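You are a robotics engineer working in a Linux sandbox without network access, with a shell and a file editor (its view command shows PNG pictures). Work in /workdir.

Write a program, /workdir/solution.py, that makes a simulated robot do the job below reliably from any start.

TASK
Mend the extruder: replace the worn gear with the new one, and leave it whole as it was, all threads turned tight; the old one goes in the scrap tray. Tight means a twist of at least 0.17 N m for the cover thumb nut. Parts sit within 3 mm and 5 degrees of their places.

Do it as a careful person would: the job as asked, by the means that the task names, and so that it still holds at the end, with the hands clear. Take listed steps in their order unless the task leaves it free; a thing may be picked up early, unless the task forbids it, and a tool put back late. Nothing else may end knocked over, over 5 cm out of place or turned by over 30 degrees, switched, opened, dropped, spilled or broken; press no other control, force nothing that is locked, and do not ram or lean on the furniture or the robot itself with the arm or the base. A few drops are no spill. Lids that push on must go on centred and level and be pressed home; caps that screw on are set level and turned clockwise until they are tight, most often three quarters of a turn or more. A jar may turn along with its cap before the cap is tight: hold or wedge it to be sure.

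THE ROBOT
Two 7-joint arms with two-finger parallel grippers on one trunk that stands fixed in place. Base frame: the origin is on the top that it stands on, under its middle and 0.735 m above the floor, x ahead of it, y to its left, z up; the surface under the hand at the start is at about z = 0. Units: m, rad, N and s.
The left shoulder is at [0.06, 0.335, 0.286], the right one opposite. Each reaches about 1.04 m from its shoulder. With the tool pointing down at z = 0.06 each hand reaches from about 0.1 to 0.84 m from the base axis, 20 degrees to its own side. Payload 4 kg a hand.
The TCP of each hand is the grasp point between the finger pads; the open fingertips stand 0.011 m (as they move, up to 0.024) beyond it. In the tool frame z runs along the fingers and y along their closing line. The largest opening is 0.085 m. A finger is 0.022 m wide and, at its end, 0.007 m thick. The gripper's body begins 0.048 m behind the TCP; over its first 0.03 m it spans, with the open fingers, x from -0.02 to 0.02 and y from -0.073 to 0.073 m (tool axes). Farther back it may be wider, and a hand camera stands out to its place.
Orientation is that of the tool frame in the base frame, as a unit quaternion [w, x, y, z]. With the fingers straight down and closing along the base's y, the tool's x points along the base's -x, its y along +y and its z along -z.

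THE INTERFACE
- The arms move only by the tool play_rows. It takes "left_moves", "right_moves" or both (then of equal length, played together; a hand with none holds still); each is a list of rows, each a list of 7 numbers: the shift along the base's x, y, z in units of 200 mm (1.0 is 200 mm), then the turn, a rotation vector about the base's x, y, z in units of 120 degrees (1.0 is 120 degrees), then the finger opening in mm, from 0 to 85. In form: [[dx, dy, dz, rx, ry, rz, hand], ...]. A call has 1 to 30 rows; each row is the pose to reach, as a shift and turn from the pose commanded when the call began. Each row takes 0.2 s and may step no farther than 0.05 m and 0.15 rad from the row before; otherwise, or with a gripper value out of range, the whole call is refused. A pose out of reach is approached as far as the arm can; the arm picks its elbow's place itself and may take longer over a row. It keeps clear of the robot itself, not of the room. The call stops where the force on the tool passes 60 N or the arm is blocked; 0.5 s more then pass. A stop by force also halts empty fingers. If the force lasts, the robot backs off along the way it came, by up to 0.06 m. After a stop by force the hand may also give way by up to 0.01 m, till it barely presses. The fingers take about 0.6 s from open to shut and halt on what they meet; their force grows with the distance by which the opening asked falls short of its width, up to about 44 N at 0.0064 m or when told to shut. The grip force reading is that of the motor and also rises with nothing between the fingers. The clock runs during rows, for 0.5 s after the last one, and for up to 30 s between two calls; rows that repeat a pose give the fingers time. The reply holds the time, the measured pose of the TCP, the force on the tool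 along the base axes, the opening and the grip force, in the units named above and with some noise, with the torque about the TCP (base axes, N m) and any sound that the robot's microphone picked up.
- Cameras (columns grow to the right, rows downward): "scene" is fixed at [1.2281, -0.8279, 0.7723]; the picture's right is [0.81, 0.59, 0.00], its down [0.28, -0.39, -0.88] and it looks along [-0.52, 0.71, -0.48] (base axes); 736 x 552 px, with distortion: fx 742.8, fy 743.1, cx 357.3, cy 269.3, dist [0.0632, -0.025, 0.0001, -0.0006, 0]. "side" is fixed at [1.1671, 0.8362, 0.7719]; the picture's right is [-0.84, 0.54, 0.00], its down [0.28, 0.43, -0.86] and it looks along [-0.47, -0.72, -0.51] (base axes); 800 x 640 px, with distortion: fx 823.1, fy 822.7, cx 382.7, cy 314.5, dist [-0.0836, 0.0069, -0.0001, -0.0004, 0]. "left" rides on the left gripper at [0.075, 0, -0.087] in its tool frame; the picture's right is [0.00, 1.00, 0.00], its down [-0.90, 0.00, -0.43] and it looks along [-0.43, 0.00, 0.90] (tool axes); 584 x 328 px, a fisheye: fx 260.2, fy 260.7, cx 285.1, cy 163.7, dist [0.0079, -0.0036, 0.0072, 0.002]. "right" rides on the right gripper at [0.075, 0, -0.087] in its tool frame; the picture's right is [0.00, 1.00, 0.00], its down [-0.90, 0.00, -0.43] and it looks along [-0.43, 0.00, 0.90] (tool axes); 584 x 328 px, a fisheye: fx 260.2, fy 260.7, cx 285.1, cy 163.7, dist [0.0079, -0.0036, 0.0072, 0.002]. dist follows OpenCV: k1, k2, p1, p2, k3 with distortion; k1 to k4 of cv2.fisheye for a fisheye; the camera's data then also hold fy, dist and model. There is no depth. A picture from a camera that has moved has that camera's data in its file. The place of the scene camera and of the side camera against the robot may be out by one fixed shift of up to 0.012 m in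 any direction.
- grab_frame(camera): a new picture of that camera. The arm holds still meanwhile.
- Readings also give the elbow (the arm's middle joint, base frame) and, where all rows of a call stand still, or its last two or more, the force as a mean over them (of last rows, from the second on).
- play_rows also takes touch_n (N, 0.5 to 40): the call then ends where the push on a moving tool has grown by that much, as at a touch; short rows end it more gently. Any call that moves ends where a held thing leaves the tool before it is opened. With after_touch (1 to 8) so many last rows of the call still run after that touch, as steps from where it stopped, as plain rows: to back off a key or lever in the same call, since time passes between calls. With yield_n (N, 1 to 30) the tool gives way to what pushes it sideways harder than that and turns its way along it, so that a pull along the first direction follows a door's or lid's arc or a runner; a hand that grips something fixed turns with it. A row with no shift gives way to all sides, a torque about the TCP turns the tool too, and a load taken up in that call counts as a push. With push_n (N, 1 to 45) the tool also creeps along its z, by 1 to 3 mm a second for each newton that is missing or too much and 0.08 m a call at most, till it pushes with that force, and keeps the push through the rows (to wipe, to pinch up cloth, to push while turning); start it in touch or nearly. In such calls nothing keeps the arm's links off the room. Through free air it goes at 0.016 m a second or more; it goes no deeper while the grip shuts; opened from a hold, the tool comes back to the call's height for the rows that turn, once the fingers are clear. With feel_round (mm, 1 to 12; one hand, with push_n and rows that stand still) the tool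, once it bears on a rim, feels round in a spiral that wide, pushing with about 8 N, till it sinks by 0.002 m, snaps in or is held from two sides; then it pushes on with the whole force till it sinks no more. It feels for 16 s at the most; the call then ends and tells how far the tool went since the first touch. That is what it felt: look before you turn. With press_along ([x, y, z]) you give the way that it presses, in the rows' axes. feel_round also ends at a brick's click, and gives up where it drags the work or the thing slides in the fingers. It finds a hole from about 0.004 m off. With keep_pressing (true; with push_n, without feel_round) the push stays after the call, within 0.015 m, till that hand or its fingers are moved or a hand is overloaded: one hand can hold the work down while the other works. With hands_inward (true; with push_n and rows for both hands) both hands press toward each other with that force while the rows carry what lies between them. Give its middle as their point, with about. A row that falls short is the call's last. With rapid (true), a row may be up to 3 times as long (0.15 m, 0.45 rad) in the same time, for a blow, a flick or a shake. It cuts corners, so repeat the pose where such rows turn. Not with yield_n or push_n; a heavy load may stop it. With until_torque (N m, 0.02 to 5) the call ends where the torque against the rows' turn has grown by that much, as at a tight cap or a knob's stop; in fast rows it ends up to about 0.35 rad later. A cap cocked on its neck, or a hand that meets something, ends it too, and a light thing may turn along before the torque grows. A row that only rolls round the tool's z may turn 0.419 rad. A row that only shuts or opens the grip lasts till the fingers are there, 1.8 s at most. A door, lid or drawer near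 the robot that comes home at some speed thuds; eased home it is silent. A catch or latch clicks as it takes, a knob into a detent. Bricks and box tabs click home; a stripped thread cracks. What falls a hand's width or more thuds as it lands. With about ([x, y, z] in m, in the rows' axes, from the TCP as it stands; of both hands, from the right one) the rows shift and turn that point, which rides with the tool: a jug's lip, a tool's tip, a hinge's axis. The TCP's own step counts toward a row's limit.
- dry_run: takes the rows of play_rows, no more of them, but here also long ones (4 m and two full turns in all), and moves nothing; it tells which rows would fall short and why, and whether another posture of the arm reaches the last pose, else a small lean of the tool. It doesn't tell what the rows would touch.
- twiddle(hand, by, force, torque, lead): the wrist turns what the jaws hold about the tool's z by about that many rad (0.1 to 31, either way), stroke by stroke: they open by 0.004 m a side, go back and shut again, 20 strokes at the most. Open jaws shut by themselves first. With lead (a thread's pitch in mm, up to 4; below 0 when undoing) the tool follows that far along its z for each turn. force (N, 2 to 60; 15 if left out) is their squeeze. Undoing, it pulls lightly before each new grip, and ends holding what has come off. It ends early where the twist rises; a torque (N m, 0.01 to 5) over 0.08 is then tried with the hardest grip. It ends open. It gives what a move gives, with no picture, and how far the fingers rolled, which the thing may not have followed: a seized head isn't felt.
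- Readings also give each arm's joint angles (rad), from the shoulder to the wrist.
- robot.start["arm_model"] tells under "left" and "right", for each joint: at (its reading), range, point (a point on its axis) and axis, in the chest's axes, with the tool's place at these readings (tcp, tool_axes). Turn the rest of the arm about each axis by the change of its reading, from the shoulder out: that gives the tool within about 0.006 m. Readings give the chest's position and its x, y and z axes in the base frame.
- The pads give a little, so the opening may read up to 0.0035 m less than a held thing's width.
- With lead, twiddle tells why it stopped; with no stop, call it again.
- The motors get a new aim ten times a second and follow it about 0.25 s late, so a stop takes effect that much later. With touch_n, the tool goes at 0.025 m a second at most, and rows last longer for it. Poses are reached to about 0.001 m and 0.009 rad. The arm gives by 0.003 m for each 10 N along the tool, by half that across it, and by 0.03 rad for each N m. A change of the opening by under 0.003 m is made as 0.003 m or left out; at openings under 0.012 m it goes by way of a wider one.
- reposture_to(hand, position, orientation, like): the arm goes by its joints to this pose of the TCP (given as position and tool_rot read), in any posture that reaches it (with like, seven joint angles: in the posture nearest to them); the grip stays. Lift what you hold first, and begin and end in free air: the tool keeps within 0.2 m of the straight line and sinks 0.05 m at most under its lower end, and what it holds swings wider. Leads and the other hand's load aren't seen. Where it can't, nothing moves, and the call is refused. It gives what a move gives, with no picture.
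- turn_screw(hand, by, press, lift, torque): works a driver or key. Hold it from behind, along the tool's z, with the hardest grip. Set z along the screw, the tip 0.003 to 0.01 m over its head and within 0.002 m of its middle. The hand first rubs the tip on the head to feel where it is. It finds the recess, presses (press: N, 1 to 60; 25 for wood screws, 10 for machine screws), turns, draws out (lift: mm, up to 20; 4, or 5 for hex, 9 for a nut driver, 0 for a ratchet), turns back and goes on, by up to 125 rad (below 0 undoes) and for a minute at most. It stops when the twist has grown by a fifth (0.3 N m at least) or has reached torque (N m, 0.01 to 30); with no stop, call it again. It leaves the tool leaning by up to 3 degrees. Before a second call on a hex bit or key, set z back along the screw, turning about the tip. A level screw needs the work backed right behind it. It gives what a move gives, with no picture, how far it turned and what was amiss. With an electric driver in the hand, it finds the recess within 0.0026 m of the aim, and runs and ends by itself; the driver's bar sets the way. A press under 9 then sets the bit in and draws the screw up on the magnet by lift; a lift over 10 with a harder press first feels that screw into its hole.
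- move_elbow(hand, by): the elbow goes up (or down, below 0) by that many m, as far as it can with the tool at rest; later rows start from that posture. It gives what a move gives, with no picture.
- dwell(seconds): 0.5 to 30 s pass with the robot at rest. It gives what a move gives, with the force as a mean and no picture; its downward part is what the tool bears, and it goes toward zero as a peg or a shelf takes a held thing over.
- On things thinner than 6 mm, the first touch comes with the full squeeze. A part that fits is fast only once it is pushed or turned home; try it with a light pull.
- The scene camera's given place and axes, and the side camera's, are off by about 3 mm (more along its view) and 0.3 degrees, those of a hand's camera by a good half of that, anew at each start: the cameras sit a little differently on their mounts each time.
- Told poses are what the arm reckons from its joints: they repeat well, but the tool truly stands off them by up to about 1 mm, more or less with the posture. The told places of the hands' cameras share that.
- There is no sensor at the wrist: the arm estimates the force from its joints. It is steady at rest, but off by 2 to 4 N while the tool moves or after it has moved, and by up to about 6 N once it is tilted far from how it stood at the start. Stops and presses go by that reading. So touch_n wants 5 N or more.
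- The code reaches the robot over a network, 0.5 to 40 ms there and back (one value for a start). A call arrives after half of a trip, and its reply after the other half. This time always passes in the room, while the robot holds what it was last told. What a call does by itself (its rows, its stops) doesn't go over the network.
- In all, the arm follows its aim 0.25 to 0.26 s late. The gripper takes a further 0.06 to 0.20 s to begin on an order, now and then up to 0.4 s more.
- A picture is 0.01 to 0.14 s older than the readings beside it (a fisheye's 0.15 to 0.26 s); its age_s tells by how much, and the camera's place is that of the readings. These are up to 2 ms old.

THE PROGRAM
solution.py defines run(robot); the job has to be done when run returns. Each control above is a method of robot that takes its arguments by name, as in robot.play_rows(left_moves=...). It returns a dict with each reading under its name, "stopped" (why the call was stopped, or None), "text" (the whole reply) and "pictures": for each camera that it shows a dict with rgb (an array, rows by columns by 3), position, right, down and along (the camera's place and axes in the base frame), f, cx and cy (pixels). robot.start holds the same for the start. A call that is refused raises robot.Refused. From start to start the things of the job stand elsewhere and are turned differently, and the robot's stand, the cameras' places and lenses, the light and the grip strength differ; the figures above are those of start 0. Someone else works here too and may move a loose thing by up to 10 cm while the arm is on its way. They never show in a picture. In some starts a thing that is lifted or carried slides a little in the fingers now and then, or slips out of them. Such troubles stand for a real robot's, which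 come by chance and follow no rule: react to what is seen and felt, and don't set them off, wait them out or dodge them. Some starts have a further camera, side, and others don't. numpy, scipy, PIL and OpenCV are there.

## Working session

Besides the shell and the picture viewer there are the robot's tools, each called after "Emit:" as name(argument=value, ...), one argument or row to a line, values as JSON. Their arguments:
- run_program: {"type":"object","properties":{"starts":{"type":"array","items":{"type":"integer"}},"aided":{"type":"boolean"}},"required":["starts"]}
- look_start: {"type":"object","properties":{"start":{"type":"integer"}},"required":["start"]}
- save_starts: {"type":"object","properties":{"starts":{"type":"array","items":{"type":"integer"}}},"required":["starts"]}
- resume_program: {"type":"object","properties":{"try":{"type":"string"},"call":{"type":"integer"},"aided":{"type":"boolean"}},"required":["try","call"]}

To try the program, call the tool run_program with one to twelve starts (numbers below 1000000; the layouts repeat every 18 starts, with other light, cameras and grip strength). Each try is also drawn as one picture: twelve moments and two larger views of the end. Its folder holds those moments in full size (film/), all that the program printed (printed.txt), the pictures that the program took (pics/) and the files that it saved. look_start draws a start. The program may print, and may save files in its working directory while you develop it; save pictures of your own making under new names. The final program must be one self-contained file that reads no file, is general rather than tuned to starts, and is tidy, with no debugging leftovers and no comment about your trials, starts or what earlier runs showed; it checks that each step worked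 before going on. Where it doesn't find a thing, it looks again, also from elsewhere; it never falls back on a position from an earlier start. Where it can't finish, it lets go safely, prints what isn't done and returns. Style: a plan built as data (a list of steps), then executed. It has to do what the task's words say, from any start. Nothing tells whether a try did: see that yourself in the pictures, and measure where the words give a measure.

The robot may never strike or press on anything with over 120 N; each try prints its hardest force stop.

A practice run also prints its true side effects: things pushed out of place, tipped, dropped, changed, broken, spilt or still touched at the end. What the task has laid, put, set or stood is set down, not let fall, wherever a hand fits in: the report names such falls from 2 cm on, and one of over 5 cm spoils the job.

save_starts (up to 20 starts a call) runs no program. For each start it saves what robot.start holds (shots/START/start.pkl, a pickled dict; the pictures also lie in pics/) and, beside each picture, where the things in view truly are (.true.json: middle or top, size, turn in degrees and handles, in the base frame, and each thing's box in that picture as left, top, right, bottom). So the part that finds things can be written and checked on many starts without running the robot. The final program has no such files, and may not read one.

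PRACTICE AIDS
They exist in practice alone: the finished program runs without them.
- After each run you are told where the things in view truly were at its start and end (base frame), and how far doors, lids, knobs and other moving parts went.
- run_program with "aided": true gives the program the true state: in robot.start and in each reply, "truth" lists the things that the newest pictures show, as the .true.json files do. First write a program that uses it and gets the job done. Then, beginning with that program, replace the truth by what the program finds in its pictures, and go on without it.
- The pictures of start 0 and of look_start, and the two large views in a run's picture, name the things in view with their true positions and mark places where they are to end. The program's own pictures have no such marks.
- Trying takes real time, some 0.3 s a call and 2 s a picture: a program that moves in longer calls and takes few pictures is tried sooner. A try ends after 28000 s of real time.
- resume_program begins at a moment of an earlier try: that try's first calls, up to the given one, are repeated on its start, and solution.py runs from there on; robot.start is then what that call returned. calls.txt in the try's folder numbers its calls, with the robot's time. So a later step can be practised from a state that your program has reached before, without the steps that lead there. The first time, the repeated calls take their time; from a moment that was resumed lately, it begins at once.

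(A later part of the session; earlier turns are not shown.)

View /workdir/runs/010_start0/film.png

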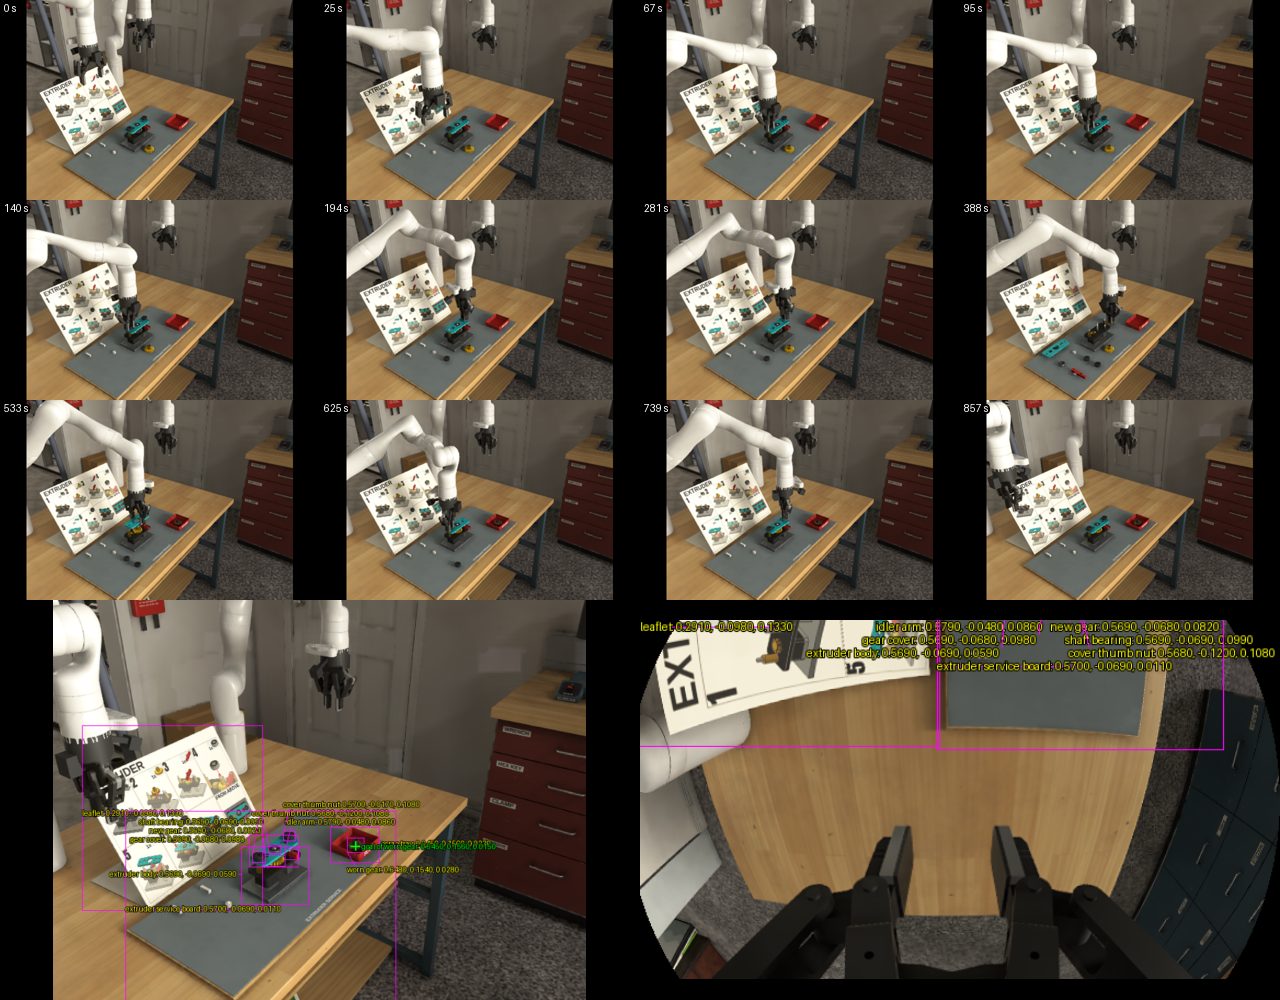

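```bash
cd /workdir; ls runs/010_start0 | head -20; cat runs/010_start0/printed.txt | head; grep -n "STEP\|!!" runs/010_start0/log.txt; grep -n "STEP\|!!" runs/010_start4/log.txt
```

```text
calls.txt
film
film.png
log.txt
p001.pkl
p002.pkl
p003.pkl
p004.pkl
p005.pkl
p006.pkl
p007.pkl
p008.pkl
p009.pkl
p010.pkl
p011.pkl
p012.pkl
p013.pkl
p014.pkl
p015.pkl
p016.pkl
install new gear: the new gear is not seen in its seat
The extruder is whole again with its new gear, and the worn gear is in the tray.
1:STEP find extruder call 0
17:STEP search new gear call 14
20:STEP search tray call 15
41:STEP remove first nut call 29
106:STEP remove second nut call 82
172:STEP remove cover call 136
191:STEP remove bearing call 151
210:STEP remove idler call 166
230:STEP scrap worn gear call 182
283:STEP install new gear call 222
314:!! install new gear: the new gear is not seen in its seat
334:STEP install idler call 259
359:STEP install bearing call 276
383:STEP install cover call 292
408:STEP start thread first nut call 309
447:STEP tighten first nut call 336
480:STEP start thread second nut call 368
517:STEP tighten second nut call 393
550:STEP inspect call 425
553:STEP recover call 427
554:STEP withdraw call 427
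556:!! The extruder is whole again with its new gear, and the worn gear is in the tray.
1:STEP find extruder call 0
17:STEP search new gear call 14
20:STEP search tray call 15
25:STEP remove first nut call 17
91:STEP remove second nut call 71
156:STEP remove cover call 124
175:STEP remove bearing call 139
195:STEP remove idler call 155
214:STEP scrap worn gear call 170
266:STEP install new gear call 209
292:STEP install idler call 227
307:!! install idler: the idler slipped out of the fingers
325:!! install idler: the fingers came down on something beside the idler
334:!! install idler: the fingers came down on something beside the idler
342:!! install idler: the fingers came down on something beside the idler
351:!! install idler: the fingers came down on something beside the idler
352:STEP recover call 266
354:STEP withdraw call 267
356:!! Not done: install idler, install bearing, install cover, start thread first nut, tighten first nut, start thread second nut, tighten second nut, inspect
```

```bash
cd /workdir; sed -n 1,75p runs/010_start0/log.txt | cut -c1-230
```

```text
STEP find extruder call 0
  #1 t=2.8 l move<glide  (429.5 369.3 299.6) yaw75.0 tilt0.2 F(-1 0 -0) Tz-0.02 o=85.2/0 w=-1.89 ez=0.70 
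  #2 t=5.3 r roll<travel  (426.8 -171.4 328.3) yaw-92.3 tilt0.3 F(-1 -1 -0) Tz-0.11 o=85.2/0 w=1.23 ez=0.70 
  #3 t=7.3 r move<glide  (578.7 -79.4 167.7) yaw-90.1 tilt0.3 F(-0 -1 -1) Tz-0.04 o=85.2/0 w=1.29 ez=0.59 
  #4 t=7.3 PIC p001 right
  #5 t=8.4 r move<glide  (569.7 -68.2 152.3) yaw-90.2 tilt0.4 F(-1 0 1) Tz0.03 o=85.2/0 w=1.26 ez=0.59 
  #6 t=11.9 r roll<measure_extruder  (568.9 -67.7 152.8) yaw90.0 tilt0.4 F(1 -0 0) Tz-0.07 o=85.2/0 w=-1.38 ez=0.48 
  #7 t=12.8 r move<glide  (569.4 -68.4 152.6) yaw90.2 tilt0.3 F(1 0 -1) Tz-0.04 o=85.2/0 w=-1.38 ez=0.47 
  #8 t=12.8 PIC p002 right
  #9 t=14.5 r roll<measure_extruder  (569.8 -68.1 153.1) yaw151.6 tilt0.3 F(0 -1 -0) Tz-0.10 o=85.2/0 w=-0.67 ez=0.58 
  #10 t=15.4 r move<glide  (569.7 -68.1 152.1) yaw151.2 tilt0.2 F(0 -0 0) Tz-0.05 o=85.2/0 w=-0.68 ez=0.58 
  #11 t=15.4 PIC p003 right
  #12 t=17.6 r roll<measure_extruder  (569.8 -68.6 152.8) yaw-96.9 tilt0.2 F(0 -0 -2) Tz0.08 o=85.2/0 w=0.50 ez=0.54 
  #13 t=18.6 r move<glide  (569.5 -68.4 152.8) yaw-97.2 tilt0.1 F(1 -0 -1) Tz0.07 o=85.2/0 w=0.50 ez=0.54 
  #14 t=18.6 PIC p004 right
    = measure_extruder (570.1 -69.1 0.0) yaw0.2 tilt0.0 shift (-0.11 0.31 1.20) white {'scene': array([89.50684 , 91.919464, 86.647964], dtype=float32), 'right': array([86.12429, 89.     , 83.72427], dtype=float32), 'left': array(
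STEP search new gear call 14
  #15 t=18.6 PIC p005 scene
    = spot new gear (659.3 -100.2 11.0) yaw-5.1 tilt0.0 m1.00
STEP search tray call 15
  #16 t=18.6 PIC p006 scene
    = spot tray None
  #17 t=18.6 PIC p007 side
    = spot tray None
  #18 t=20.9 r move<glide  (569.5 -68.6 167.6) yaw-97.2 tilt0.1 F(-0 -1 1) Tz-0.06 o=85.2/0 w=0.51 ez=0.55 
  #19 t=23.3 r roll<travel  (569.8 -68.3 168.1) yaw0.3 tilt0.3 F(-0 0 -0) Tz0.06 o=85.2/0 w=2.06 ez=0.49 
  #20 t=25.0 r move<glide  (590.2 -218.6 220.3) yaw-14.9 tilt0.2 F(-0 1 -0) Tz-0.06 o=85.2/0 w=2.06 ez=0.53 
  #21 t=25.0 PIC p008 right
    = spot tray None
  #22 t=28.1 r roll<travel  (590.3 -218.6 220.3) yaw178.5 tilt0.4 F(2 0 0) Tz-0.01 o=85.2/0 w=0.27 ez=0.58 
  #23 t=29.0 r move<glide  (550.5 -219.0 219.8) yaw179.9 tilt0.1 F(1 -0 0) Tz-0.20 o=85.2/0 w=0.30 ez=0.60 
  #24 t=29.0 PIC p009 right
    = spot tray None
  #25 t=31.4 r roll<travel  (551.2 -219.5 219.7) yaw-87.2 tilt0.2 F(1 -0 -1) Tz-0.01 o=85.2/0 w=1.31 ez=0.65 
  #26 t=32.3 r move<glide  (570.6 -239.3 219.3) yaw-90.2 tilt0.2 F(0 0 -0) Tz0.00 o=85.2/0 w=1.31 ez=0.64 
  #27 t=32.3 PIC p010 right
    = spot tray None
  #28 t=35.3 r move<glide  (578.3 72.5 219.7) yaw-11.8 tilt0.2 F(-0 0 -1) Tz0.01 o=85.2/0 w=2.14 ez=0.52 
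  #29 t=35.3 PIC p011 right
    = spot tray (644.6 155.2 11.0) yaw90.0 tilt0.0 m1.00
STEP remove first nut call 29
  #30 t=38.4 r move<glide  (570.5 -121.7 168.4) yaw-89.9 tilt0.2 F(0 1 -1) Tz-0.04 o=38.4/0 w=1.08 ez=0.61 
  #31 t=39.3 r move<glide  (570.8 -120.9 158.4) yaw-89.8 tilt0.2 F(1 0 -1) Tz0.00 o=38.4/0 w=1.08 ez=0.60 
  #32 t=43.2 r roll<unscrew  (570.1 -120.5 157.8) yaw62.0 tilt0.4 F(1 -2 -1) Tz-0.02 o=38.4/0 w=-1.79 ez=0.51 
  #33 t=45.3 r move<feel_down {'touch_n': 8} (570.0 -120.8 127.3) yaw62.3 tilt0.3 F(0 0 0) Tz0.08 o=38.4/0 w=-1.77 ez=0.50 
  #34 t=46.2 r move<feel_down {'touch_n': 8} (570.2 -120.8 127.6) yaw62.3 tilt0.3 F(0 0 0) Tz0.08 o=38.4/0 w=-1.77 ez=0.50 
    = feel_down short -0.4
  #35 t=47.5 r set_jaws<close_on_seated  (570.5 -121.1 127.7) yaw62.3 tilt0.3 F(-0 -0 -0) Tz0.03 o=24.9/44 w=-1.76 ez=0.50 
  #36 t=52.5 r roll<unscrew  (570.8 -121.7 128.5) yaw-5.3 tilt0.4 F(-3 -1 0) Tz-0.07 o=24.9/44 w=2.05 ez=0.52 
  #37 t=53.9 r move<tug  (570.6 -121.6 128.7) yaw-5.7 tilt0.3 F(2 -1 -8) Tz-0.03 o=24.9/44 w=2.05 ez=0.52 
  #38 t=55.0 r move<tug  (570.5 -121.9 128.3) yaw-5.7 tilt0.3 F(-2 -4 0) Tz-0.03 o=24.9/44 w=2.05 ez=0.52 
    = tug False
  #39 t=61.2 r roll<unscrew  (570.8 -120.4 129.1) yaw62.1 tilt0.1 F(0 -1 1) Tz0.01 o=33.6/0 w=-1.85 ez=0.53 
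  #40 t=62.3 r set_jaws<close_on_seated  (570.6 -120.3 128.8) yaw62.1 tilt0.4 F(1 -1 1) Tz-0.04 o=24.3/44 w=-1.85 ez=0.53 
  #41 t=67.2 r roll<unscrew  (571.1 -122.0 129.6) yaw-5.7 tilt0.3 F(1 -3 1) Tz0.00 o=24.0/44 w=2.01 ez=0.50 
  #42 t=68.5 r move<tug  (571.0 -122.0 129.6) yaw-5.8 tilt0.0 F(3 -2 -7) Tz-0.02 o=24.0/44 w=2.01 ez=0.50 
  #43 t=69.6 r move<tug  (570.9 -122.0 129.6) yaw-5.8 tilt0.1 F(2 -4 1) Tz-0.04 o=24.0/44 w=2.01 ez=0.50 
    = tug False
  #44 t=75.0 r roll<unscrew  (570.0 -120.2 130.2) yaw61.8 tilt0.1 F(-2 1 0) Tz-0.12 o=33.9/0 w=-1.81 ez=0.51 
  #45 t=76.3 r set_jaws<close_on_seated  (570.0 -120.6 130.0) yaw62.4 tilt0.3 F(0 1 0) Tz-0.06 o=24.3/44 w=-1.80 ez=0.51 
  #46 t=81.2 r roll<unscrew  (570.7 -121.5 130.6) yaw-5.4 tilt0.4 F(-2 -3 1) Tz-0.12 o=24.3/44 w=2.00 ez=0.50 
  #47 t=82.5 r move<tug  (570.5 -121.3 130.9) yaw-5.7 tilt0.4 F(2 -2 -9) Tz-0.13 o=24.3/44 w=2.00 ez=0.50 
  #48 t=83.6 r move<tug  (570.4 -121.5 130.7) yaw-5.7 tilt0.4 F(1 -5 0) Tz-0.05 o=24.0/44 w=2.00 ez=0.50 
    = tug False
  #49 t=88.9 r roll<unscrew  (570.8 -120.3 130.8) yaw62.3 tilt0.2 F(-0 1 0) Tz0.00 o=33.9/0 w=-1.85 ez=0.53 
  #50 t=90.0 r set_jaws<close_on_seated  (570.0 -121.0 130.6) yaw62.3 tilt0.2 F(-3 -1 2) Tz-0.07 o=24.9/44 w=-1.85 ez=0.53 
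  #51 t=95.0 r roll<unscrew  (570.5 -121.8 131.4) yaw-5.7 tilt0.2 F(-4 -2 0) Tz-0.08 o=24.9/43 w=2.01 ez=0.51 
  #52 t=96.3 r move<tug  (570.2 -121.4 131.9) yaw-5.7 tilt0.4 F(2 0 -11) Tz-0.01 o=24.9/44 w=2.01 ez=0.51 
  #53 t=97.4 r move<tug  (570.1 -121.8 131.4) yaw-5.7 tilt0.3 F(-2 -3 -1) Tz-0.09 o=24.9/44 w=2.01 ez=0.51 
    = tug False
  #54 t=103.6 r roll<unscrew  (570.5 -120.5 131.6) yaw62.2 tilt0.1 F(0 -1 -1) Tz-0.01 o=33.6/0 w=-1.80 ez=0.51 
  #55 t=104.7 r set_jaws<close_on_seated  (570.0 -120.2 131.5) yaw62.2 tilt0.3 F(-2 -1 -1) Tz0.05 o=24.9/44 w=-1.80 ez=0.51 
  #56 t=109.8 r roll<unscrew  (571.0 -121.9 132.2) yaw-5.6 tilt0.1 F(-0 -3 1) Tz-0.07 o=24.9/44 w=2.02 ez=0.51 
  #57 t=111.1 r move<tug  (570.9 -121.9 132.2) yaw-5.7 tilt0.1 F(3 -2 -7) Tz-0.09 o=24.9/43 w=2.02 ez=0.51 
  #58 t=112.2 r move<tug  (570.9 -121.9 132.2) yaw-5.7 tilt0.1 F(1 -4 2) Tz-0.08 o=24.9/44 w=2.02 ez=0.51 
```

```bash
cd /workdir; sed -n 283,335p runs/010_start0/log.txt | cut -c1-230; echo; sed -n 195,213p runs/010_start4/log.txt | cut -c1-230;  sed -n 292,335p runs/010_start4/log.txt | cut -c1-230
```

```text
STEP install new gear call 222
  #223 t=425.0 l move<glide  (429.6 369.0 300.1) yaw89.0 tilt0.1 F(0 1 0) Tz-0.05 o=29.7/0 w=-1.63 ez=0.70 
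  #224 t=427.9 r move<glide  (659.7 -100.2 167.8) yaw-94.9 tilt0.2 F(0 -1 -0) Tz-0.05 o=29.7/0 w=1.04 ez=0.54 
  #225 t=429.0 r move<glide  (659.2 -100.5 90.2) yaw-94.9 tilt0.2 F(0 0 0) Tz-0.04 o=29.7/0 w=1.03 ez=0.52 
  #226 t=429.0 PIC p023 right
    = spot new gear (654.5 -92.7 11.0) yaw3.4 tilt0.0 m1.00
  #227 t=431.0 r move<glide  (659.8 -100.4 167.0) yaw-94.9 tilt0.2 F(-1 0 1) Tz0.01 o=29.7/0 w=1.04 ez=0.54 
  #228 t=433.3 r move<glide  (655.1 -93.0 167.7) yaw-32.8 tilt0.2 F(0 -1 0) Tz-0.02 o=29.7/0 w=2.02 ez=0.53 
  #229 t=434.4 r move<glide  (654.8 -92.8 90.2) yaw-32.8 tilt0.1 F(-1 -1 1) Tz0.02 o=29.7/0 w=2.00 ez=0.51 
  #230 t=434.4 PIC p024 right
    = spot new gear (652.3 -90.9 11.0) yaw12.3 tilt0.0 m1.00
  #231 t=435.5 r move<glide  (652.1 -90.8 89.9) yaw-32.8 tilt0.1 F(-1 -2 -1) Tz0.02 o=29.7/0 w=1.99 ez=0.51 
  #232 t=438.8 r move<feel_down {'touch_n': 7} (652.0 -90.8 46.3) yaw-32.8 tilt0.1 F(-0 -1 -0) Tz-0.11 o=29.7/0 w=1.98 ez=0.49 
  #233 t=439.7 r move<feel_down {'touch_n': 7} (651.9 -90.8 46.1) yaw-32.8 tilt0.1 F(-1 -1 -0) Tz-0.11 o=29.7/0 w=1.98 ez=0.49 
    = feel_down short 0.6
  #234 t=441.0 r set_jaws<take_loose  (651.9 -90.8 46.1) yaw-32.8 tilt0.1 F(-0 -2 -1) Tz-0.13 o=15.6/44 w=1.98 ez=0.49 
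  #235 t=441.0 PIC p025 right
      truth in hand new gear (1.1 0.4 -35.1) tilt 0
    = grip_seen new gear depth0 (0.5 0.9 -35.1) yaw52.7 tilt0.1 was (0.4 0.1 -35.1) yaw45.0 tilt0.1
  #236 t=442.6 r move<glide  (651.8 -90.8 169.0) yaw-32.8 tilt0.1 F(-1 0 -2) Tz0.06 o=15.6/43 w=2.02 ez=0.53 
  #237 t=444.7 r move<glide  (569.2 -68.1 168.7) yaw-88.4 tilt0.0 F(-1 -2 -1) Tz-0.07 o=15.6/44 w=1.01 ez=0.59 
  #238 t=445.7 r move<glide  (569.0 -68.7 152.8) yaw-88.4 tilt0.0 F(-1 0 -2) Tz0.02 o=15.6/44 w=1.01 ez=0.59 
  #239 t=445.7 PIC p026 right
      truth in hand new gear (0.3 -0.0 -34.8) tilt 0
    = grip_seen new gear depth0 (-0.1 0.3 -35.1) yaw44.3 tilt0.1 was (0.5 0.9 -35.1) yaw52.7 tilt0.1
  #240 t=446.9 r move<glide  (569.7 -69.1 144.8) yaw-97.9 tilt0.0 F(-1 -1 1) Tz0.07 o=15.6/44 w=0.86 ez=0.59 
  #241 t=452.2 r move<feel_down {'touch_n': 8} (570.1 -68.4 104.1) yaw-98.0 tilt0.1 F(-2 -1 6) Tz0.02 o=15.6/44 w=0.85 ez=0.57 
    = feel_down short 0.0
  #242 t=453.8 r set_jaws<let_go  (570.0 -68.5 104.1) yaw-97.9 tilt0.0 F(0 -1 -2) Tz0.05 o=30.3/0 w=0.85 ez=0.57 
  #243 t=455.3 r move<install  (570.1 -69.1 134.5) yaw-98.0 tilt0.0 F(-2 -1 1) Tz-0.06 o=30.3/0 w=0.86 ez=0.58 
  #244 t=455.3 PIC p027 right
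!! install new gear: the new gear is not seen in its seat
  #245 t=456.4 r move<glide  (570.5 -69.4 168.5) yaw-98.0 tilt0.0 F(1 0 -1) Tz0.02 o=30.3/0 w=0.87 ez=0.60 
  #246 t=457.6 r move<glide  (570.4 -68.7 133.3) yaw-89.8 tilt0.1 F(1 -0 1) Tz-0.09 o=30.3/0 w=0.98 ez=0.58 
  #247 t=459.5 r move<feel_down {'touch_n': 8} (569.9 -68.5 103.1) yaw-89.8 tilt0.2 F(0 -1 -1) Tz-0.03 o=30.3/0 w=0.97 ez=0.57 
  #248 t=460.4 r move<feel_down {'touch_n': 8} (570.0 -68.5 103.4) yaw-89.8 tilt0.2 F(0 -1 -1) Tz-0.06 o=30.3/0 w=0.97 ez=0.57 
    = feel_down short -0.1
  #249 t=461.7 r set_jaws<close_on_seated  (569.8 -68.5 103.5) yaw-89.8 tilt0.2 F(-0 -1 -1) Tz-0.04 o=15.9/44 w=0.97 ez=0.57 
  #250 t=462.6 r move<relax  (569.9 -68.5 103.5) yaw-89.8 tilt0.2 F(-0 -1 -0) Tz-0.03 o=15.9/44 w=0.97 ez=0.57 
  #251 t=465.6 r move<take_seated {'touch_n': 20} (569.8 -68.6 145.9) yaw-89.8 tilt0.2 F(-1 -0 1) Tz-0.10 o=15.9/44 w=0.98 ez=0.59 
  #252 t=466.5 r move<glide  (569.9 -68.5 168.0) yaw-89.8 tilt0.2 F(-1 0 -1) Tz0.09 o=15.9/44 w=0.99 ez=0.59 
  #253 t=467.4 r move<glide  (569.4 -68.7 152.6) yaw-89.8 tilt0.2 F(-1 -0 -1) Tz0.02 o=15.9/44 w=0.98 ez=0.59 
  #254 t=467.4 PIC p028 right
      truth in hand new gear (1.3 -0.3 -34.6) tilt 0
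    = grip_seen new gear depth0 (0.1 0.0 -34.5) yaw90.0 tilt0.0 was (0.0 0.0 -34.5) yaw90.0 tilt0.0
  #255 t=468.4 r move<glide  (570.2 -69.4 144.3) yaw-89.8 tilt0.2 F(-1 0 -0) Tz0.04 o=15.9/44 w=0.98 ez=0.59 
  #256 t=473.9 r move<feel_down {'touch_n': 8} (569.9 -68.6 103.5) yaw-89.8 tilt0.2 F(-2 1 0) Tz-0.05 o=15.9/44 w=0.97 ez=0.57 ['stopped in row 24 (right hand): TOUCH']
    = feel_down short -0.0
  #257 t=475.0 r set_jaws<let_go  (569.8 -68.7 103.4) yaw-89.8 tilt0.2 F(-1 1 -0) Tz-0.03 o=29.7/0 w=0.97 ez=0.57 
  #258 t=476.6 r move<install  (570.0 -68.5 138.8) yaw-89.8 tilt0.2 F(-0 -1 -1) Tz-0.18 o=29.7/0 w=0.98 ez=0.58 
  #259 t=476.6 PIC p029 right
STEP install idler call 259
  #260 t=477.6 r move<glide  (569.8 -68.2 168.4) yaw-89.8 tilt0.2 F(-0 0 0) Tz0.01 o=29.7/0 w=0.98 ez=0.59 

STEP remove idler call 155
  #156 t=320.1 r move<glide  (549.1 -280.0 167.8) yaw-90.2 tilt0.2 F(-1 0 -1) Tz-0.09 o=41.5/0 w=0.90 ez=0.59 
  #157 t=322.1 r move<glide  (579.5 -44.0 167.5) yaw-90.2 tilt0.2 F(-0 0 -1) Tz0.03 o=85.3/0 w=0.64 ez=0.53 
  #158 t=323.3 r move<glide  (579.6 -44.0 126.3) yaw-90.2 tilt0.2 F(-0 0 -1) Tz0.14 o=85.3/0 w=0.61 ez=0.52 
  #159 t=325.2 r move<feel_down {'touch_n': 8} (579.5 -44.1 97.1) yaw-90.2 tilt0.2 F(0 1 -0) Tz-0.05 o=85.3/0 w=0.60 ez=0.51 
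  #160 t=326.1 r move<feel_down {'touch_n': 8} (579.6 -44.0 97.4) yaw-90.2 tilt0.2 F(0 1 -0) Tz-0.03 o=85.3/0 w=0.60 ez=0.51 
    = feel_down short 0.4
  #161 t=327.7 r set_jaws<close_on_seated  (578.8 -44.0 97.7) yaw-90.1 tilt0.0 F(-2 2 2) Tz-0.17 o=72.8/34 w=0.60 ez=0.51 
  #162 t=329.6 r move<take_seated {'touch_n': 20} (579.2 -43.7 117.3) yaw-90.2 tilt0.2 F(-0 1 -1) Tz-0.11 o=72.8/34 w=0.61 ez=0.52 
  #163 t=330.7 r move<glide  (579.5 -43.7 167.9) yaw-90.1 tilt0.2 F(0 0 -0) Tz-0.06 o=72.8/34 w=0.64 ez=0.54 
  #164 t=332.8 r move<glide  (643.4 -280.2 167.7) yaw-90.2 tilt0.2 F(-0 0 0) Tz-0.01 o=72.8/33 w=1.03 ez=0.53 
  #165 t=334.1 r move<glide  (643.9 -280.6 68.3) yaw-90.1 tilt0.2 F(-2 0 -0) Tz0.17 o=72.8/34 w=0.96 ez=0.49 
  #166 t=336.3 r move<feel_down {'touch_n': 6} (643.9 -280.8 37.7) yaw-90.1 tilt0.2 F(-2 1 -0) Tz0.19 o=72.8/34 w=0.95 ez=0.48 
  #167 t=338.3 r move<feel_down {'touch_n': 6} (643.7 -280.6 28.6) yaw-90.1 tilt0.1 F(-1 1 0) Tz0.19 o=72.8/34 w=0.95 ez=0.47 ['stopped in row 8 (right hand): TOUCH']
    = feel_down short 0.6
  #168 t=339.6 r set_jaws<let_go  (643.7 -280.6 28.6) yaw-90.1 tilt0.1 F(-1 1 -0) Tz0.18 o=85.3/0 w=0.95 ez=0.47 
  #169 t=340.7 r move<glide  (643.7 -280.8 73.4) yaw-90.1 tilt0.1 F(-0 1 1) Tz-0.06 o=85.3/0 w=0.98 ez=0.50 
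  #170 t=340.7 PIC p012 right
    = spot idler (633.8 -279.4 11.0) yaw-0.5 tilt0.1 m1.00
STEP install idler call 227
  #228 t=418.6 r move<glide  (569.3 -69.4 168.2) yaw-93.4 tilt0.3 F(-1 0 1) Tz-0.07 o=29.6/0 w=0.61 ez=0.55 
  #229 t=420.7 r move<glide  (642.8 -279.1 167.4) yaw-90.6 tilt0.4 F(-1 0 0) Tz-0.02 o=85.3/0 w=1.05 ez=0.54 
  #230 t=422.0 r move<glide  (642.4 -278.7 73.3) yaw-90.6 tilt0.2 F(-1 1 -1) Tz-0.08 o=85.3/0 w=0.97 ez=0.50 
  #231 t=422.0 PIC p023 right
    = spot idler (633.8 -279.6 11.0) yaw-0.7 tilt0.1 m1.00
  #232 t=424.9 r move<feel_down {'touch_n': 7} (643.1 -279.7 28.2) yaw-90.6 tilt0.2 F(-1 1 -0) Tz0.12 o=85.3/0 w=0.95 ez=0.48 
  #233 t=425.8 r move<feel_down {'touch_n': 7} (643.2 -279.7 28.5) yaw-90.6 tilt0.2 F(-1 1 -0) Tz0.12 o=85.3/0 w=0.95 ez=0.48 
    = feel_down short 0.5
  #234 t=427.1 r set_jaws<take_loose  (642.9 -279.2 28.7) yaw-90.6 tilt0.2 F(-1 0 -1) Tz0.06 o=73.1/34 w=0.95 ez=0.48 
  #235 t=427.1 PIC p024 right
      truth in hand idler arm (5.7 0.2 -17.7) tilt 0
    = grip_seen idler depth0 (0.2 -9.9 -17.7) yaw90.6 tilt1.7 was (0.5 -9.1 -17.7) yaw90.0 tilt0.1
  #236 t=428.7 r move<glide  (642.3 -279.2 168.2) yaw-90.6 tilt0.2 F(-1 1 -1) Tz-0.11 o=73.1/34 w=1.04 ez=0.54 
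  #237 t=430.2 r move<glide  (611.6 -162.5 168.2) yaw-90.6 tilt0.3 F(0 0 -0) Tz-0.16 o=0.0/26 w=0.83 ez=0.55 ['heard: thud', 'stopped in row 4 (right hand): the held thing left the tool; the commanded pose is now the measured one'
!! install idler: the idler slipped out of the fingers
  #238 t=431.5 r set_jaws<recover  (611.6 -162.8 168.0) yaw-90.6 tilt0.3 F(0 0 -0) Tz-0.10 o=29.9/0 w=0.83 ez=0.55 
  #239 t=433.1 r move<glide  (611.6 -163.0 212.6) yaw-90.3 tilt0.2 F(-0 1 -1) Tz-0.01 o=85.3/0 w=0.87 ez=0.56 
  #240 t=433.1 PIC p025 right
    = spot idler None
    = spot idler None
  #241 t=435.3 r roll<travel  (611.2 -162.9 212.8) yaw-13.7 tilt0.5 F(-0 0 -1) Tz-0.10 o=85.3/0 w=2.05 ez=0.51 
  #242 t=436.2 r move<glide  (621.5 -162.1 219.6) yaw-14.4 tilt0.2 F(-1 0 -1) Tz-0.08 o=85.3/0 w=2.06 ez=0.51 
  #243 t=436.2 PIC p026 right
    = spot idler (616.2 -218.8 11.0) yaw-0.2 tilt0.0 m1.00
  #244 t=438.2 r roll<travel  (621.7 -161.9 220.6) yaw-85.2 tilt0.3 F(-1 1 1) Tz-0.05 o=85.3/0 w=1.22 ez=0.59 
  #245 t=439.3 r move<glide  (625.9 -219.2 168.7) yaw-90.2 tilt0.2 F(0 0 -0) Tz0.00 o=85.3/0 w=1.22 ez=0.59 
  #246 t=440.6 r move<glide  (625.4 -218.8 72.8) yaw-90.2 tilt0.1 F(-1 0 0) Tz0.00 o=85.3/0 w=1.19 ez=0.55 
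  #247 t=440.6 PIC p027 right
    = spot idler (615.9 -218.6 11.0) yaw-0.2 tilt0.0 m1.00
  #248 t=443.4 r move<feel_down {'touch_n': 7} (627.8 -219.7 32.5) yaw-90.3 tilt0.8 F(-0 -1 6) Tz-0.05 o=86.4/2 w=1.17 ez=0.54 
  #249 t=444.3 r move<feel_down {'touch_n': 7} (627.8 -219.7 32.5) yaw-90.3 tilt0.8 F(-0 -1 6) Tz-0.06 o=86.4/2 w=1.17 ez=0.54 
    = feel_down short 4.5
!! install idler: the fingers came down on something beside the idler
  #250 t=445.8 r move<glide  (625.0 -218.5 168.3) yaw-90.2 tilt0.2 F(-0 0 -0) Tz0.17 o=85.3/0 w=1.22 ez=0.59 
  #251 t=447.1 r move<glide  (625.1 -218.0 72.6) yaw-90.2 tilt0.1 F(-1 2 -0) Tz-0.11 o=85.3/0 w=1.19 ez=0.55 
  #252 t=447.1 PIC p028 right
    = spot idler (615.9 -218.4 11.0) yaw-0.1 tilt0.0 m1.00
  #253 t=450.0 r move<feel_down {'touch_n': 7} (627.5 -219.2 33.9) yaw-90.2 tilt0.8 F(-2 0 2) Tz0.08 o=85.7/0 w=1.17 ez=0.54 ['stopped in row 10 (right hand): TOUCH']
  #254 t=451.1 r move<feel_down {'touch_n': 7} (630.4 -218.9 31.6) yaw-90.2 tilt1.4 F(-1 0 6) Tz0.09 o=86.4/2 w=1.17 ez=0.54 
  #255 t=452.0 r move<feel_down {'touch_n': 7} (630.3 -218.9 31.7) yaw-90.2 tilt1.4 F(-1 0 6) Tz0.09 o=86.4/2 w=1.17 ez=0.54 
    = feel_down short 3.7
!! install idler: the fingers came down on something beside the idler
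  #256 t=453.5 r move<glide  (627.3 -218.5 168.0) yaw-90.2 tilt0.8 F(-1 0 -1) Tz0.00 o=85.3/0 w=1.21 ez=0.59 
```

```bash
cd /workdir; sed -n 408,480p runs/010_start0/log.txt | cut -c1-250
```

```text
STEP start thread first nut call 309
  #310 t=541.2 r move<glide  (570.6 -67.4 168.1) yaw-90.0 tilt0.1 F(-1 -1 -2) Tz-0.04 o=62.4/0 w=0.97 ez=0.59 
  #311 t=542.8 r move<glide  (615.9 -197.5 167.8) yaw-90.0 tilt0.1 F(-1 -2 -2) Tz0.04 o=38.4/0 w=1.21 ez=0.59 
  #312 t=544.1 r move<glide  (615.7 -197.1 83.1) yaw-89.5 tilt0.2 F(0 0 -0) Tz0.02 o=38.4/0 w=1.19 ez=0.56 
  #313 t=544.1 PIC p041 right
    = spot first nut (613.4 -196.9 11.0) yaw0.3 tilt0.3 m0.70
  #314 t=545.1 r move<glide  (614.3 -196.8 83.0) yaw-89.5 tilt0.2 F(0 -0 -1) Tz-0.02 o=38.4/0 w=1.19 ez=0.56 
  #315 t=547.8 r move<feel_down {'touch_n': 7} (613.3 -197.1 37.8) yaw-89.5 tilt0.3 F(0 0 -1) Tz-0.01 o=38.4/0 w=1.18 ez=0.54 
  #316 t=548.8 r move<feel_down {'touch_n': 7} (613.5 -197.0 38.2) yaw-89.5 tilt0.2 F(0 0 -1) Tz-0.02 o=38.4/0 w=1.18 ez=0.54 
    = feel_down short 0.2
  #317 t=549.9 r set_jaws<take_loose  (613.5 -196.9 38.1) yaw-89.5 tilt0.4 F(0 0 -2) Tz0.04 o=25.2/44 w=1.17 ez=0.54 
  #318 t=549.9 PIC p042 right
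      truth in hand cover thumb nut (0.9 -0.5 -27.1) tilt 4
    = grip_seen first nut depth0 (0.4 -0.2 -27.1) yaw89.8 tilt0.4 was (-0.2 -0.1 -27.1) yaw89.8 tilt0.4
  #319 t=551.5 r move<glide  (613.6 -195.8 167.9) yaw-89.5 tilt0.4 F(-1 0 -2) Tz0.00 o=25.2/44 w=1.20 ez=0.59 
  #320 t=554.2 r move<glide  (570.7 -120.4 168.1) yaw-15.3 tilt0.5 F(0 -3 0) Tz-0.01 o=25.2/43 w=2.17 ez=0.59 
  #321 t=555.1 r move<glide  (569.9 -120.7 146.5) yaw-14.9 tilt0.3 F(-1 -0 -1) Tz0.07 o=25.2/44 w=2.17 ez=0.58 
  #322 t=555.1 PIC p043 right
      truth in hand cover thumb nut (1.3 -0.0 -27.5) tilt 4
    = grip_seen first nut depth0 (2.5 1.2 -27.1) yaw89.8 tilt0.4 was (0.4 -0.2 -27.1) yaw89.8 tilt0.4
    = grip_seen first nut depth8 (5.0 1.2 -30.9) yaw89.8 tilt0.4 was (0.4 -0.2 -27.1) yaw89.8 tilt0.4
  #323 t=556.2 r move<glide  (565.5 -120.8 142.8) yaw-14.9 tilt0.3 F(1 -1 1) Tz0.01 o=25.2/44 w=2.16 ez=0.58 
  #324 t=558.1 r move<feel_down {'touch_n': 6} (565.5 -120.8 133.9) yaw-14.9 tilt0.3 F(-0 -0 4) Tz-0.02 o=25.2/44 w=2.16 ez=0.58 
    = feel_down short -3.5
  #325 t=559.0 r move<start_thread  (565.6 -120.7 133.9) yaw-14.9 tilt0.3 F(-1 -1 5) Tz-0.01 o=25.2/44 w=2.16 ez=0.58 
  #326 t=561.6 r move<start_thread  (568.9 -116.7 133.8) yaw-75.2 tilt0.3 F(-0 -1 4) Tz0.04 o=25.2/44 w=1.25 ez=0.59 
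  #327 t=562.6 r move<start_thread  (567.6 -116.2 133.9) yaw-75.0 tilt0.2 F(-1 -1 1) Tz-0.01 o=25.2/44 w=1.25 ez=0.59 
  #328 t=563.9 r move<tug  (567.9 -116.0 138.7) yaw-75.0 tilt0.1 F(-0 -1 -1) Tz-0.01 o=25.2/44 w=1.25 ez=0.60 
    = tug True
  #329 t=565.4 r move<feel_down {'touch_n': 6} (568.2 -116.5 133.7) yaw-75.0 tilt0.1 F(-1 -2 2) Tz-0.01 o=25.2/44 w=1.25 ez=0.59 
    = feel_down short -3.7
  #330 t=582.3 r feel_round<start_thread {'push_n': 8, 'feel_round': 4} (567.2 -120.5 132.0) yaw-76.4 tilt1.2 F(9 -5 8) Tz0.05 o=24.3/44 w=1.22 ez=0.60 ['the right tool went since the first touch: [-0.0012, -0.0044, -0.0017]']
  #331 t=583.7 r move<start_thread  (567.4 -120.4 131.9) yaw-76.5 tilt1.2 F(8 -5 11) Tz0.00 o=24.3/43 w=1.22 ez=0.60 
  #332 t=586.1 r move<start_thread  (569.4 -120.7 131.0) yaw-136.0 tilt1.5 F(3 -7 12) Tz0.01 o=24.3/44 w=0.35 ez=0.60 
  #333 t=587.0 r move<start_thread  (569.4 -120.7 131.0) yaw-136.2 tilt1.4 F(4 -7 10) Tz0.00 o=24.3/44 w=0.35 ez=0.60 
  #334 t=588.3 r move<tug  (569.2 -120.6 131.0) yaw-136.2 tilt1.4 F(7 -6 2) Tz0.00 o=24.3/44 w=0.34 ez=0.60 
  #335 t=589.5 r move<tug  (569.2 -120.5 131.0) yaw-136.2 tilt1.6 F(4 -6 8) Tz0.00 o=24.0/44 w=0.34 ez=0.60 
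    = tug False
  #336 t=591.0 r set_jaws<let_go  (569.2 -120.6 130.9) yaw-136.2 tilt1.7 F(-1 -1 0) Tz-0.01 o=36.0/0 w=0.34 ez=0.60 
STEP tighten first nut call 336
  #337 t=591.9 r move<glide  (562.8 -116.9 123.7) yaw-136.3 tilt1.1 F(0 -3 2) Tz-0.04 o=39.3/1 w=0.35 ez=0.60 
  #338 t=592.9 r move<glide  (569.3 -120.7 127.8) yaw-136.1 tilt0.4 F(-1 -2 -2) Tz0.10 o=38.7/0 w=0.35 ez=0.60 
  #339 t=595.6 r roll<tighten  (569.9 -121.2 127.4) yaw-9.6 tilt0.2 F(-1 -0 -1) Tz-0.02 o=33.9/0 w=1.98 ez=0.52 
  #340 t=596.7 r set_jaws<close_on_seated  (569.8 -121.6 127.2) yaw-9.6 tilt0.3 F(-1 -1 0) Tz0.11 o=24.3/43 w=1.98 ez=0.52 
  #341 t=601.5 r roll<tighten {'until_torque': 0.25} (569.3 -120.3 126.4) yaw57.9 tilt0.3 F(-2 -2 0) Tz0.00 o=24.3/44 w=-1.84 ez=0.50 
  #342 t=606.1 r roll<tighten  (569.4 -120.7 128.0) yaw-50.4 tilt0.3 F(-1 -1 -0) Tz0.04 o=33.9/0 w=1.26 ez=0.51 
  #343 t=607.6 r set_jaws<close_on_seated  (568.7 -121.1 127.8) yaw-50.4 tilt0.5 F(-3 -3 -0) Tz0.02 o=24.3/44 w=1.26 ez=0.51 
  #344 t=612.5 r roll<tighten {'until_torque': 0.25} (568.5 -121.3 126.9) yaw17.0 tilt0.3 F(-4 -3 1) Tz0.09 o=24.3/44 w=-2.51 ez=0.48 
  #345 t=618.5 r roll<tighten  (569.7 -121.3 127.8) yaw-52.5 tilt0.2 F(-1 -1 -1) Tz0.08 o=33.9/0 w=1.26 ez=0.53 
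  #346 t=619.8 r set_jaws<close_on_seated  (569.3 -121.6 127.9) yaw-52.6 tilt0.4 F(-2 -2 -1) Tz0.03 o=24.9/44 w=1.26 ez=0.52 
  #347 t=624.6 r roll<tighten {'until_torque': 0.25} (569.6 -121.0 127.1) yaw14.9 tilt0.1 F(-2 -3 -1) Tz-0.02 o=24.3/43 w=-2.54 ez=0.47 
  #348 t=629.8 r roll<tighten  (569.9 -121.2 127.4) yaw-53.1 tilt0.1 F(-1 -0 0) Tz0.06 o=33.3/0 w=1.24 ez=0.52 
  #349 t=631.1 r set_jaws<close_on_seated  (569.3 -121.3 127.4) yaw-53.2 tilt0.4 F(-3 -3 0) Tz-0.08 o=24.0/44 w=1.24 ez=0.53 
  #350 t=638.7 r roll<tighten {'until_torque': 0.25} (569.0 -121.2 126.9) yaw14.3 tilt0.4 F(-2 -4 0) Tz0.02 o=24.0/44 w=-2.56 ez=0.47 
  #351 t=644.6 r roll<tighten  (570.2 -121.2 127.2) yaw-52.7 tilt0.3 F(-0 0 0) Tz0.04 o=33.6/0 w=1.18 ez=0.49 
  #352 t=645.9 r set_jaws<close_on_seated  (569.0 -121.2 127.9) yaw-52.7 tilt0.3 F(-4 -2 -0) Tz0.01 o=24.3/44 w=1.17 ez=0.49 
  #353 t=650.7 r roll<tighten {'until_torque': 0.25} (568.8 -121.1 127.1) yaw14.6 tilt0.2 F(-4 -2 -1) Tz-0.02 o=24.0/44 w=-2.55 ez=0.47 
  #354 t=656.3 r roll<tighten  (569.7 -120.9 127.9) yaw-52.7 tilt0.3 F(1 1 -0) Tz-0.01 o=33.6/0 w=1.25 ez=0.52 
  #355 t=657.6 r set_jaws<close_on_seated  (569.2 -120.7 127.8) yaw-52.8 tilt0.4 F(-1 -1 0) Tz-0.06 o=24.3/44 w=1.25 ez=0.53 
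  #356 t=662.5 r roll<tighten {'until_torque': 0.25} (569.1 -120.9 126.8) yaw15.1 tilt0.3 F(-2 -2 -2) Tz-0.03 o=24.3/44 w=-2.54 ez=0.47 
  #357 t=667.6 r roll<tighten  (569.9 -120.9 127.8) yaw-52.9 tilt0.3 F(1 -0 1) Tz-0.01 o=33.9/0 w=1.25 ez=0.52 
  #358 t=668.7 r set_jaws<close_on_seated  (569.1 -121.1 127.3) yaw-52.7 tilt0.5 F(-2 -1 1) Tz0.06 o=24.9/44 w=1.25 ez=0.52 
  #359 t=673.5 r roll<tighten {'until_torque': 0.25} (568.8 -121.0 126.3) yaw14.7 tilt0.3 F(-4 -5 0) Tz0.02 o=24.9/44 w=-2.56 ez=0.48 
  #360 t=679.6 r roll<tighten  (570.1 -120.4 127.4) yaw-52.1 tilt0.4 F(-1 -1 1) Tz-0.02 o=33.3/0 w=1.21 ez=0.50 
  #361 t=681.2 r set_jaws<close_on_seated  (569.4 -121.2 127.4) yaw-52.1 tilt0.4 F(-4 -2 1) Tz0.01 o=24.3/44 w=1.21 ez=0.50 
  #362 t=682.9 r roll<tighten {'until_torque': 0.25} (569.2 -120.5 127.3) yaw-101.7 tilt0.6 F(-1 -1 0) Tz-0.23 o=24.0/43 w=0.67 ez=0.58 ['stopped in row 4 (right hand): the torque grew by the amount asked; the commanded pose is now the measured one']
  #363 t=685.5 r roll<tighten  (568.9 -120.8 127.2) yaw5.8 tilt0.7 F(-2 -1 -1) Tz-0.02 o=33.9/0 w=2.11 ez=0.44 
  #364 t=686.6 r set_jaws<close_on_seated  (569.2 -121.2 127.4) yaw6.0 tilt0.5 F(-1 -2 1) Tz-0.19 o=24.9/44 w=2.11 ez=0.45 
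  #365 t=687.6 r roll<tighten {'until_torque': 0.25} (569.2 -121.1 127.3) yaw3.4 tilt0.4 F(-2 -1 -0) Tz-0.11 o=24.9/44 w=2.08 ez=0.45 ['stopped in row 2 (right hand): the torque grew by the amount asked; the commanded pose is now the measured one']
  #366 t=689.3 r roll<tighten  (569.3 -121.8 127.7) yaw-57.9 tilt0.3 F(0 1 -1) Tz0.08 o=33.6/0 w=1.38 ez=0.57 
  #367 t=700.8 r carry_out<carry_out {'hand': 'right', 'by': 3.0, 'force': 20, 'torque': 0.22, 'lead': 1.0} (569.3 -121.0 127.9) yaw-62.9 tilt0.4 F(-1 1 -2) Tz-0.06 o=37.2/0 w=1.31 ez=0.57 ['fingers rolled: 0.017', 'strokes: 2', 'stopped: the twist a
  #368 t=702.0 r move<glide  (569.1 -121.3 168.6) yaw-62.9 tilt0.2 F(-1 -2 -1) Tz-0.05 o=37.2/0 w=1.33 ez=0.59 
STEP start thread second nut call 368
```

```bash
cd /workdir; cat dev/vw.py; cat dev/vt.py; python3 dev/vw.py v/a.png 2 1 0,0,584,328 runs/010_start0/p025.pkl runs/010_start0/p026.pkl runs/010_start0/p027.pkl runs/010_start0/p029.pkl runs/010_start4/p025.pkl runs/010_start4/p027.pkl
```

```text
import sys,pickle,numpy as np,cv2,json
from PIL import Image
def load(p):
    if p.endswith('.pkl'): return pickle.load(open(p,'rb'))
    d=json.load(open(p[:-4]+'.json')); d={k:(np.array(v) if isinstance(v,list) else v) for k,v in d.items()}
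    d['rgb']=np.array(Image.open(p).convert('RGB')); return d
def project(c,P):
    P=np.asarray(P,float)-c['position']
    x=P@c['right'];y=P@c['down'];z=P@c['along']
    k=c['dist']
    if c['model']=='fisheye':
        r=np.hypot(x,y)+1e-12; t=np.arctan2(r,z); t2=t*t
        s=t*(1+t2*(k[0]+t2*(k[1]+t2*(k[2]+t2*k[3]))))/r
        u,v=x*s,y*s
    else:
        a,b=x/z,y/z; r2=a*a+b*b; g=1+r2*(k[0]+r2*(k[1]+r2*k[4]))
        u=a*g+2*k[2]*a*b+k[3]*(r2+2*a*a); v=b*g+k[2]*(r2+2*b*b)+2*k[3]*a*b
    return np.stack([c['f']*u+c['cx'],c['fy']*v+c['cy']],-1)
def ray(c,uv):
    uv=np.asarray(uv,float).reshape(-1,1,2)
    K=np.array([[c['f'],0,c['cx']],[0,c['fy'],c['cy']],[0,0,1]])
    if c['model']=='fisheye': n=cv2.fisheye.undistortPoints(uv,K,np.array(c['dist'],float))
    else: n=cv2.undistortPoints(uv,K,np.array(c['dist'],float))
    n=n.reshape(-1,2)
    d=n[:,:1]*c['right']+n[:,1:]*c['down']+c['along']
    return d/np.linalg.norm(d,axis=1,keepdims=True)
def onz(c,uv,z):
    d=ray(c,uv); return c['position']+d*((z-c['position'][2])/d[:,2])[:,None]
def ortho(c,cx,cy,z,hx,hy,res):
    xs=np.arange(-hx,hx,res)+cx; ys=np.arange(-hy,hy,res)+cy
    X,Y=np.meshgrid(xs,ys,indexing='ij')
    uv=project(c,np.stack([X,Y,np.full_like(X,z)],-1)).astype(np.float32)
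    return cv2.remap(c['rgb'],uv[...,0],uv[...,1],cv2.INTER_CUBIC)
def gam(im,g=0.7): return (255*(im/255.)**g).astype(np.uint8)
def sheet(ims,cols,out):
    h=max(i.shape[0] for i in ims); w=max(i.shape[1] for i in ims); rows=-(-len(ims)//cols)
    W=np.zeros((rows*h,cols*w,3),np.uint8)
    for k,i in enumerate(ims): W[k//cols*h:k//cols*h+i.shape[0],k%cols*w:k%cols*w+i.shape[1]]=i
    Image.fromarray(W).save(out)
def crop(c,box,s,g=0.7):
    im=c['rgb'][box[1]:box[3],box[0]:box[2]]
    return gam(cv2.resize(im,None,fx=s,fy=s,interpolation=cv2.INTER_CUBIC),g)
if __name__=='__main__':
    a=sys.argv[1:]; out=a[0]; cols=int(a[1]); s=float(a[2]); box=[int(x) for x in a[3].split(',')]
    sheet([crop(load(p),box,s) for p in a[4:]],cols,out)
import sys,glob,json,pickle,time; sys.path.insert(0,'/workdir/dev')
import vw
for f in ('a_head','b_parts','c_view'): exec(open(f'/workdir/src/{f}.py').read())
np.set_printoptions(precision=2,suppress=True,linewidth=220)
def q2m(q): return Rotation.from_quat([q[1], q[2], q[3], q[0]]).as_matrix()
FLIP=np.diag([-1.,1,-1])
def hand(c,h='right'): s=c['state']; return Pose(np.array(s[h+'_position']),q2m(s[h+'_tool_rot'])@FLIP)
def whitefor(c,p):
    G=np.stack(np.meshgrid(np.linspace(-.14,.14,15),np.linspace(-.29,.29,30),[0]),-1).reshape(-1,3)+[p[0],p[1],.011]
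    return View(c).grey_of(G)
def fp(P): 
    v=np.degrees(Rotation.from_matrix(P.R@turn(-P.yaw*UP)).as_rotvec()); return '(%.2f %.2f %.2f | tx%.1f ty%.1f yaw%.1f)'%(*P.p*1000,v[0],v[1],np.degrees(P.yaw))
def draw(v,kind,pose,S=4,half=60):
    u,w=v.pixels(pose.place(np.array([0,0,kind.height/2]))); x0=int(np.clip(u-half,0,v.rgb.shape[1]-2*half)); y0=int(np.clip(w-half,0,v.rgb.shape[0]-2*half))
    im=vw.gam(cv2.resize(v.data['rgb'][y0:y0+2*half,x0:x0+2*half],None,fx=S,fy=S,interpolation=cv2.INTER_CUBIC)).copy()
    a,b=v.edge_pairs(kind,pose)
    P=np.where((np.linalg.norm(a-b,axis=1)<.0026)[:,None],(a+b)/2,a)
    for u,w in zip(*v.pixels(pose.place(P))): cv2.circle(im,(int((u-x0+.5)*S),int((w-y0+.5)*S)),1,(255,0,255),-1)
    return im
```

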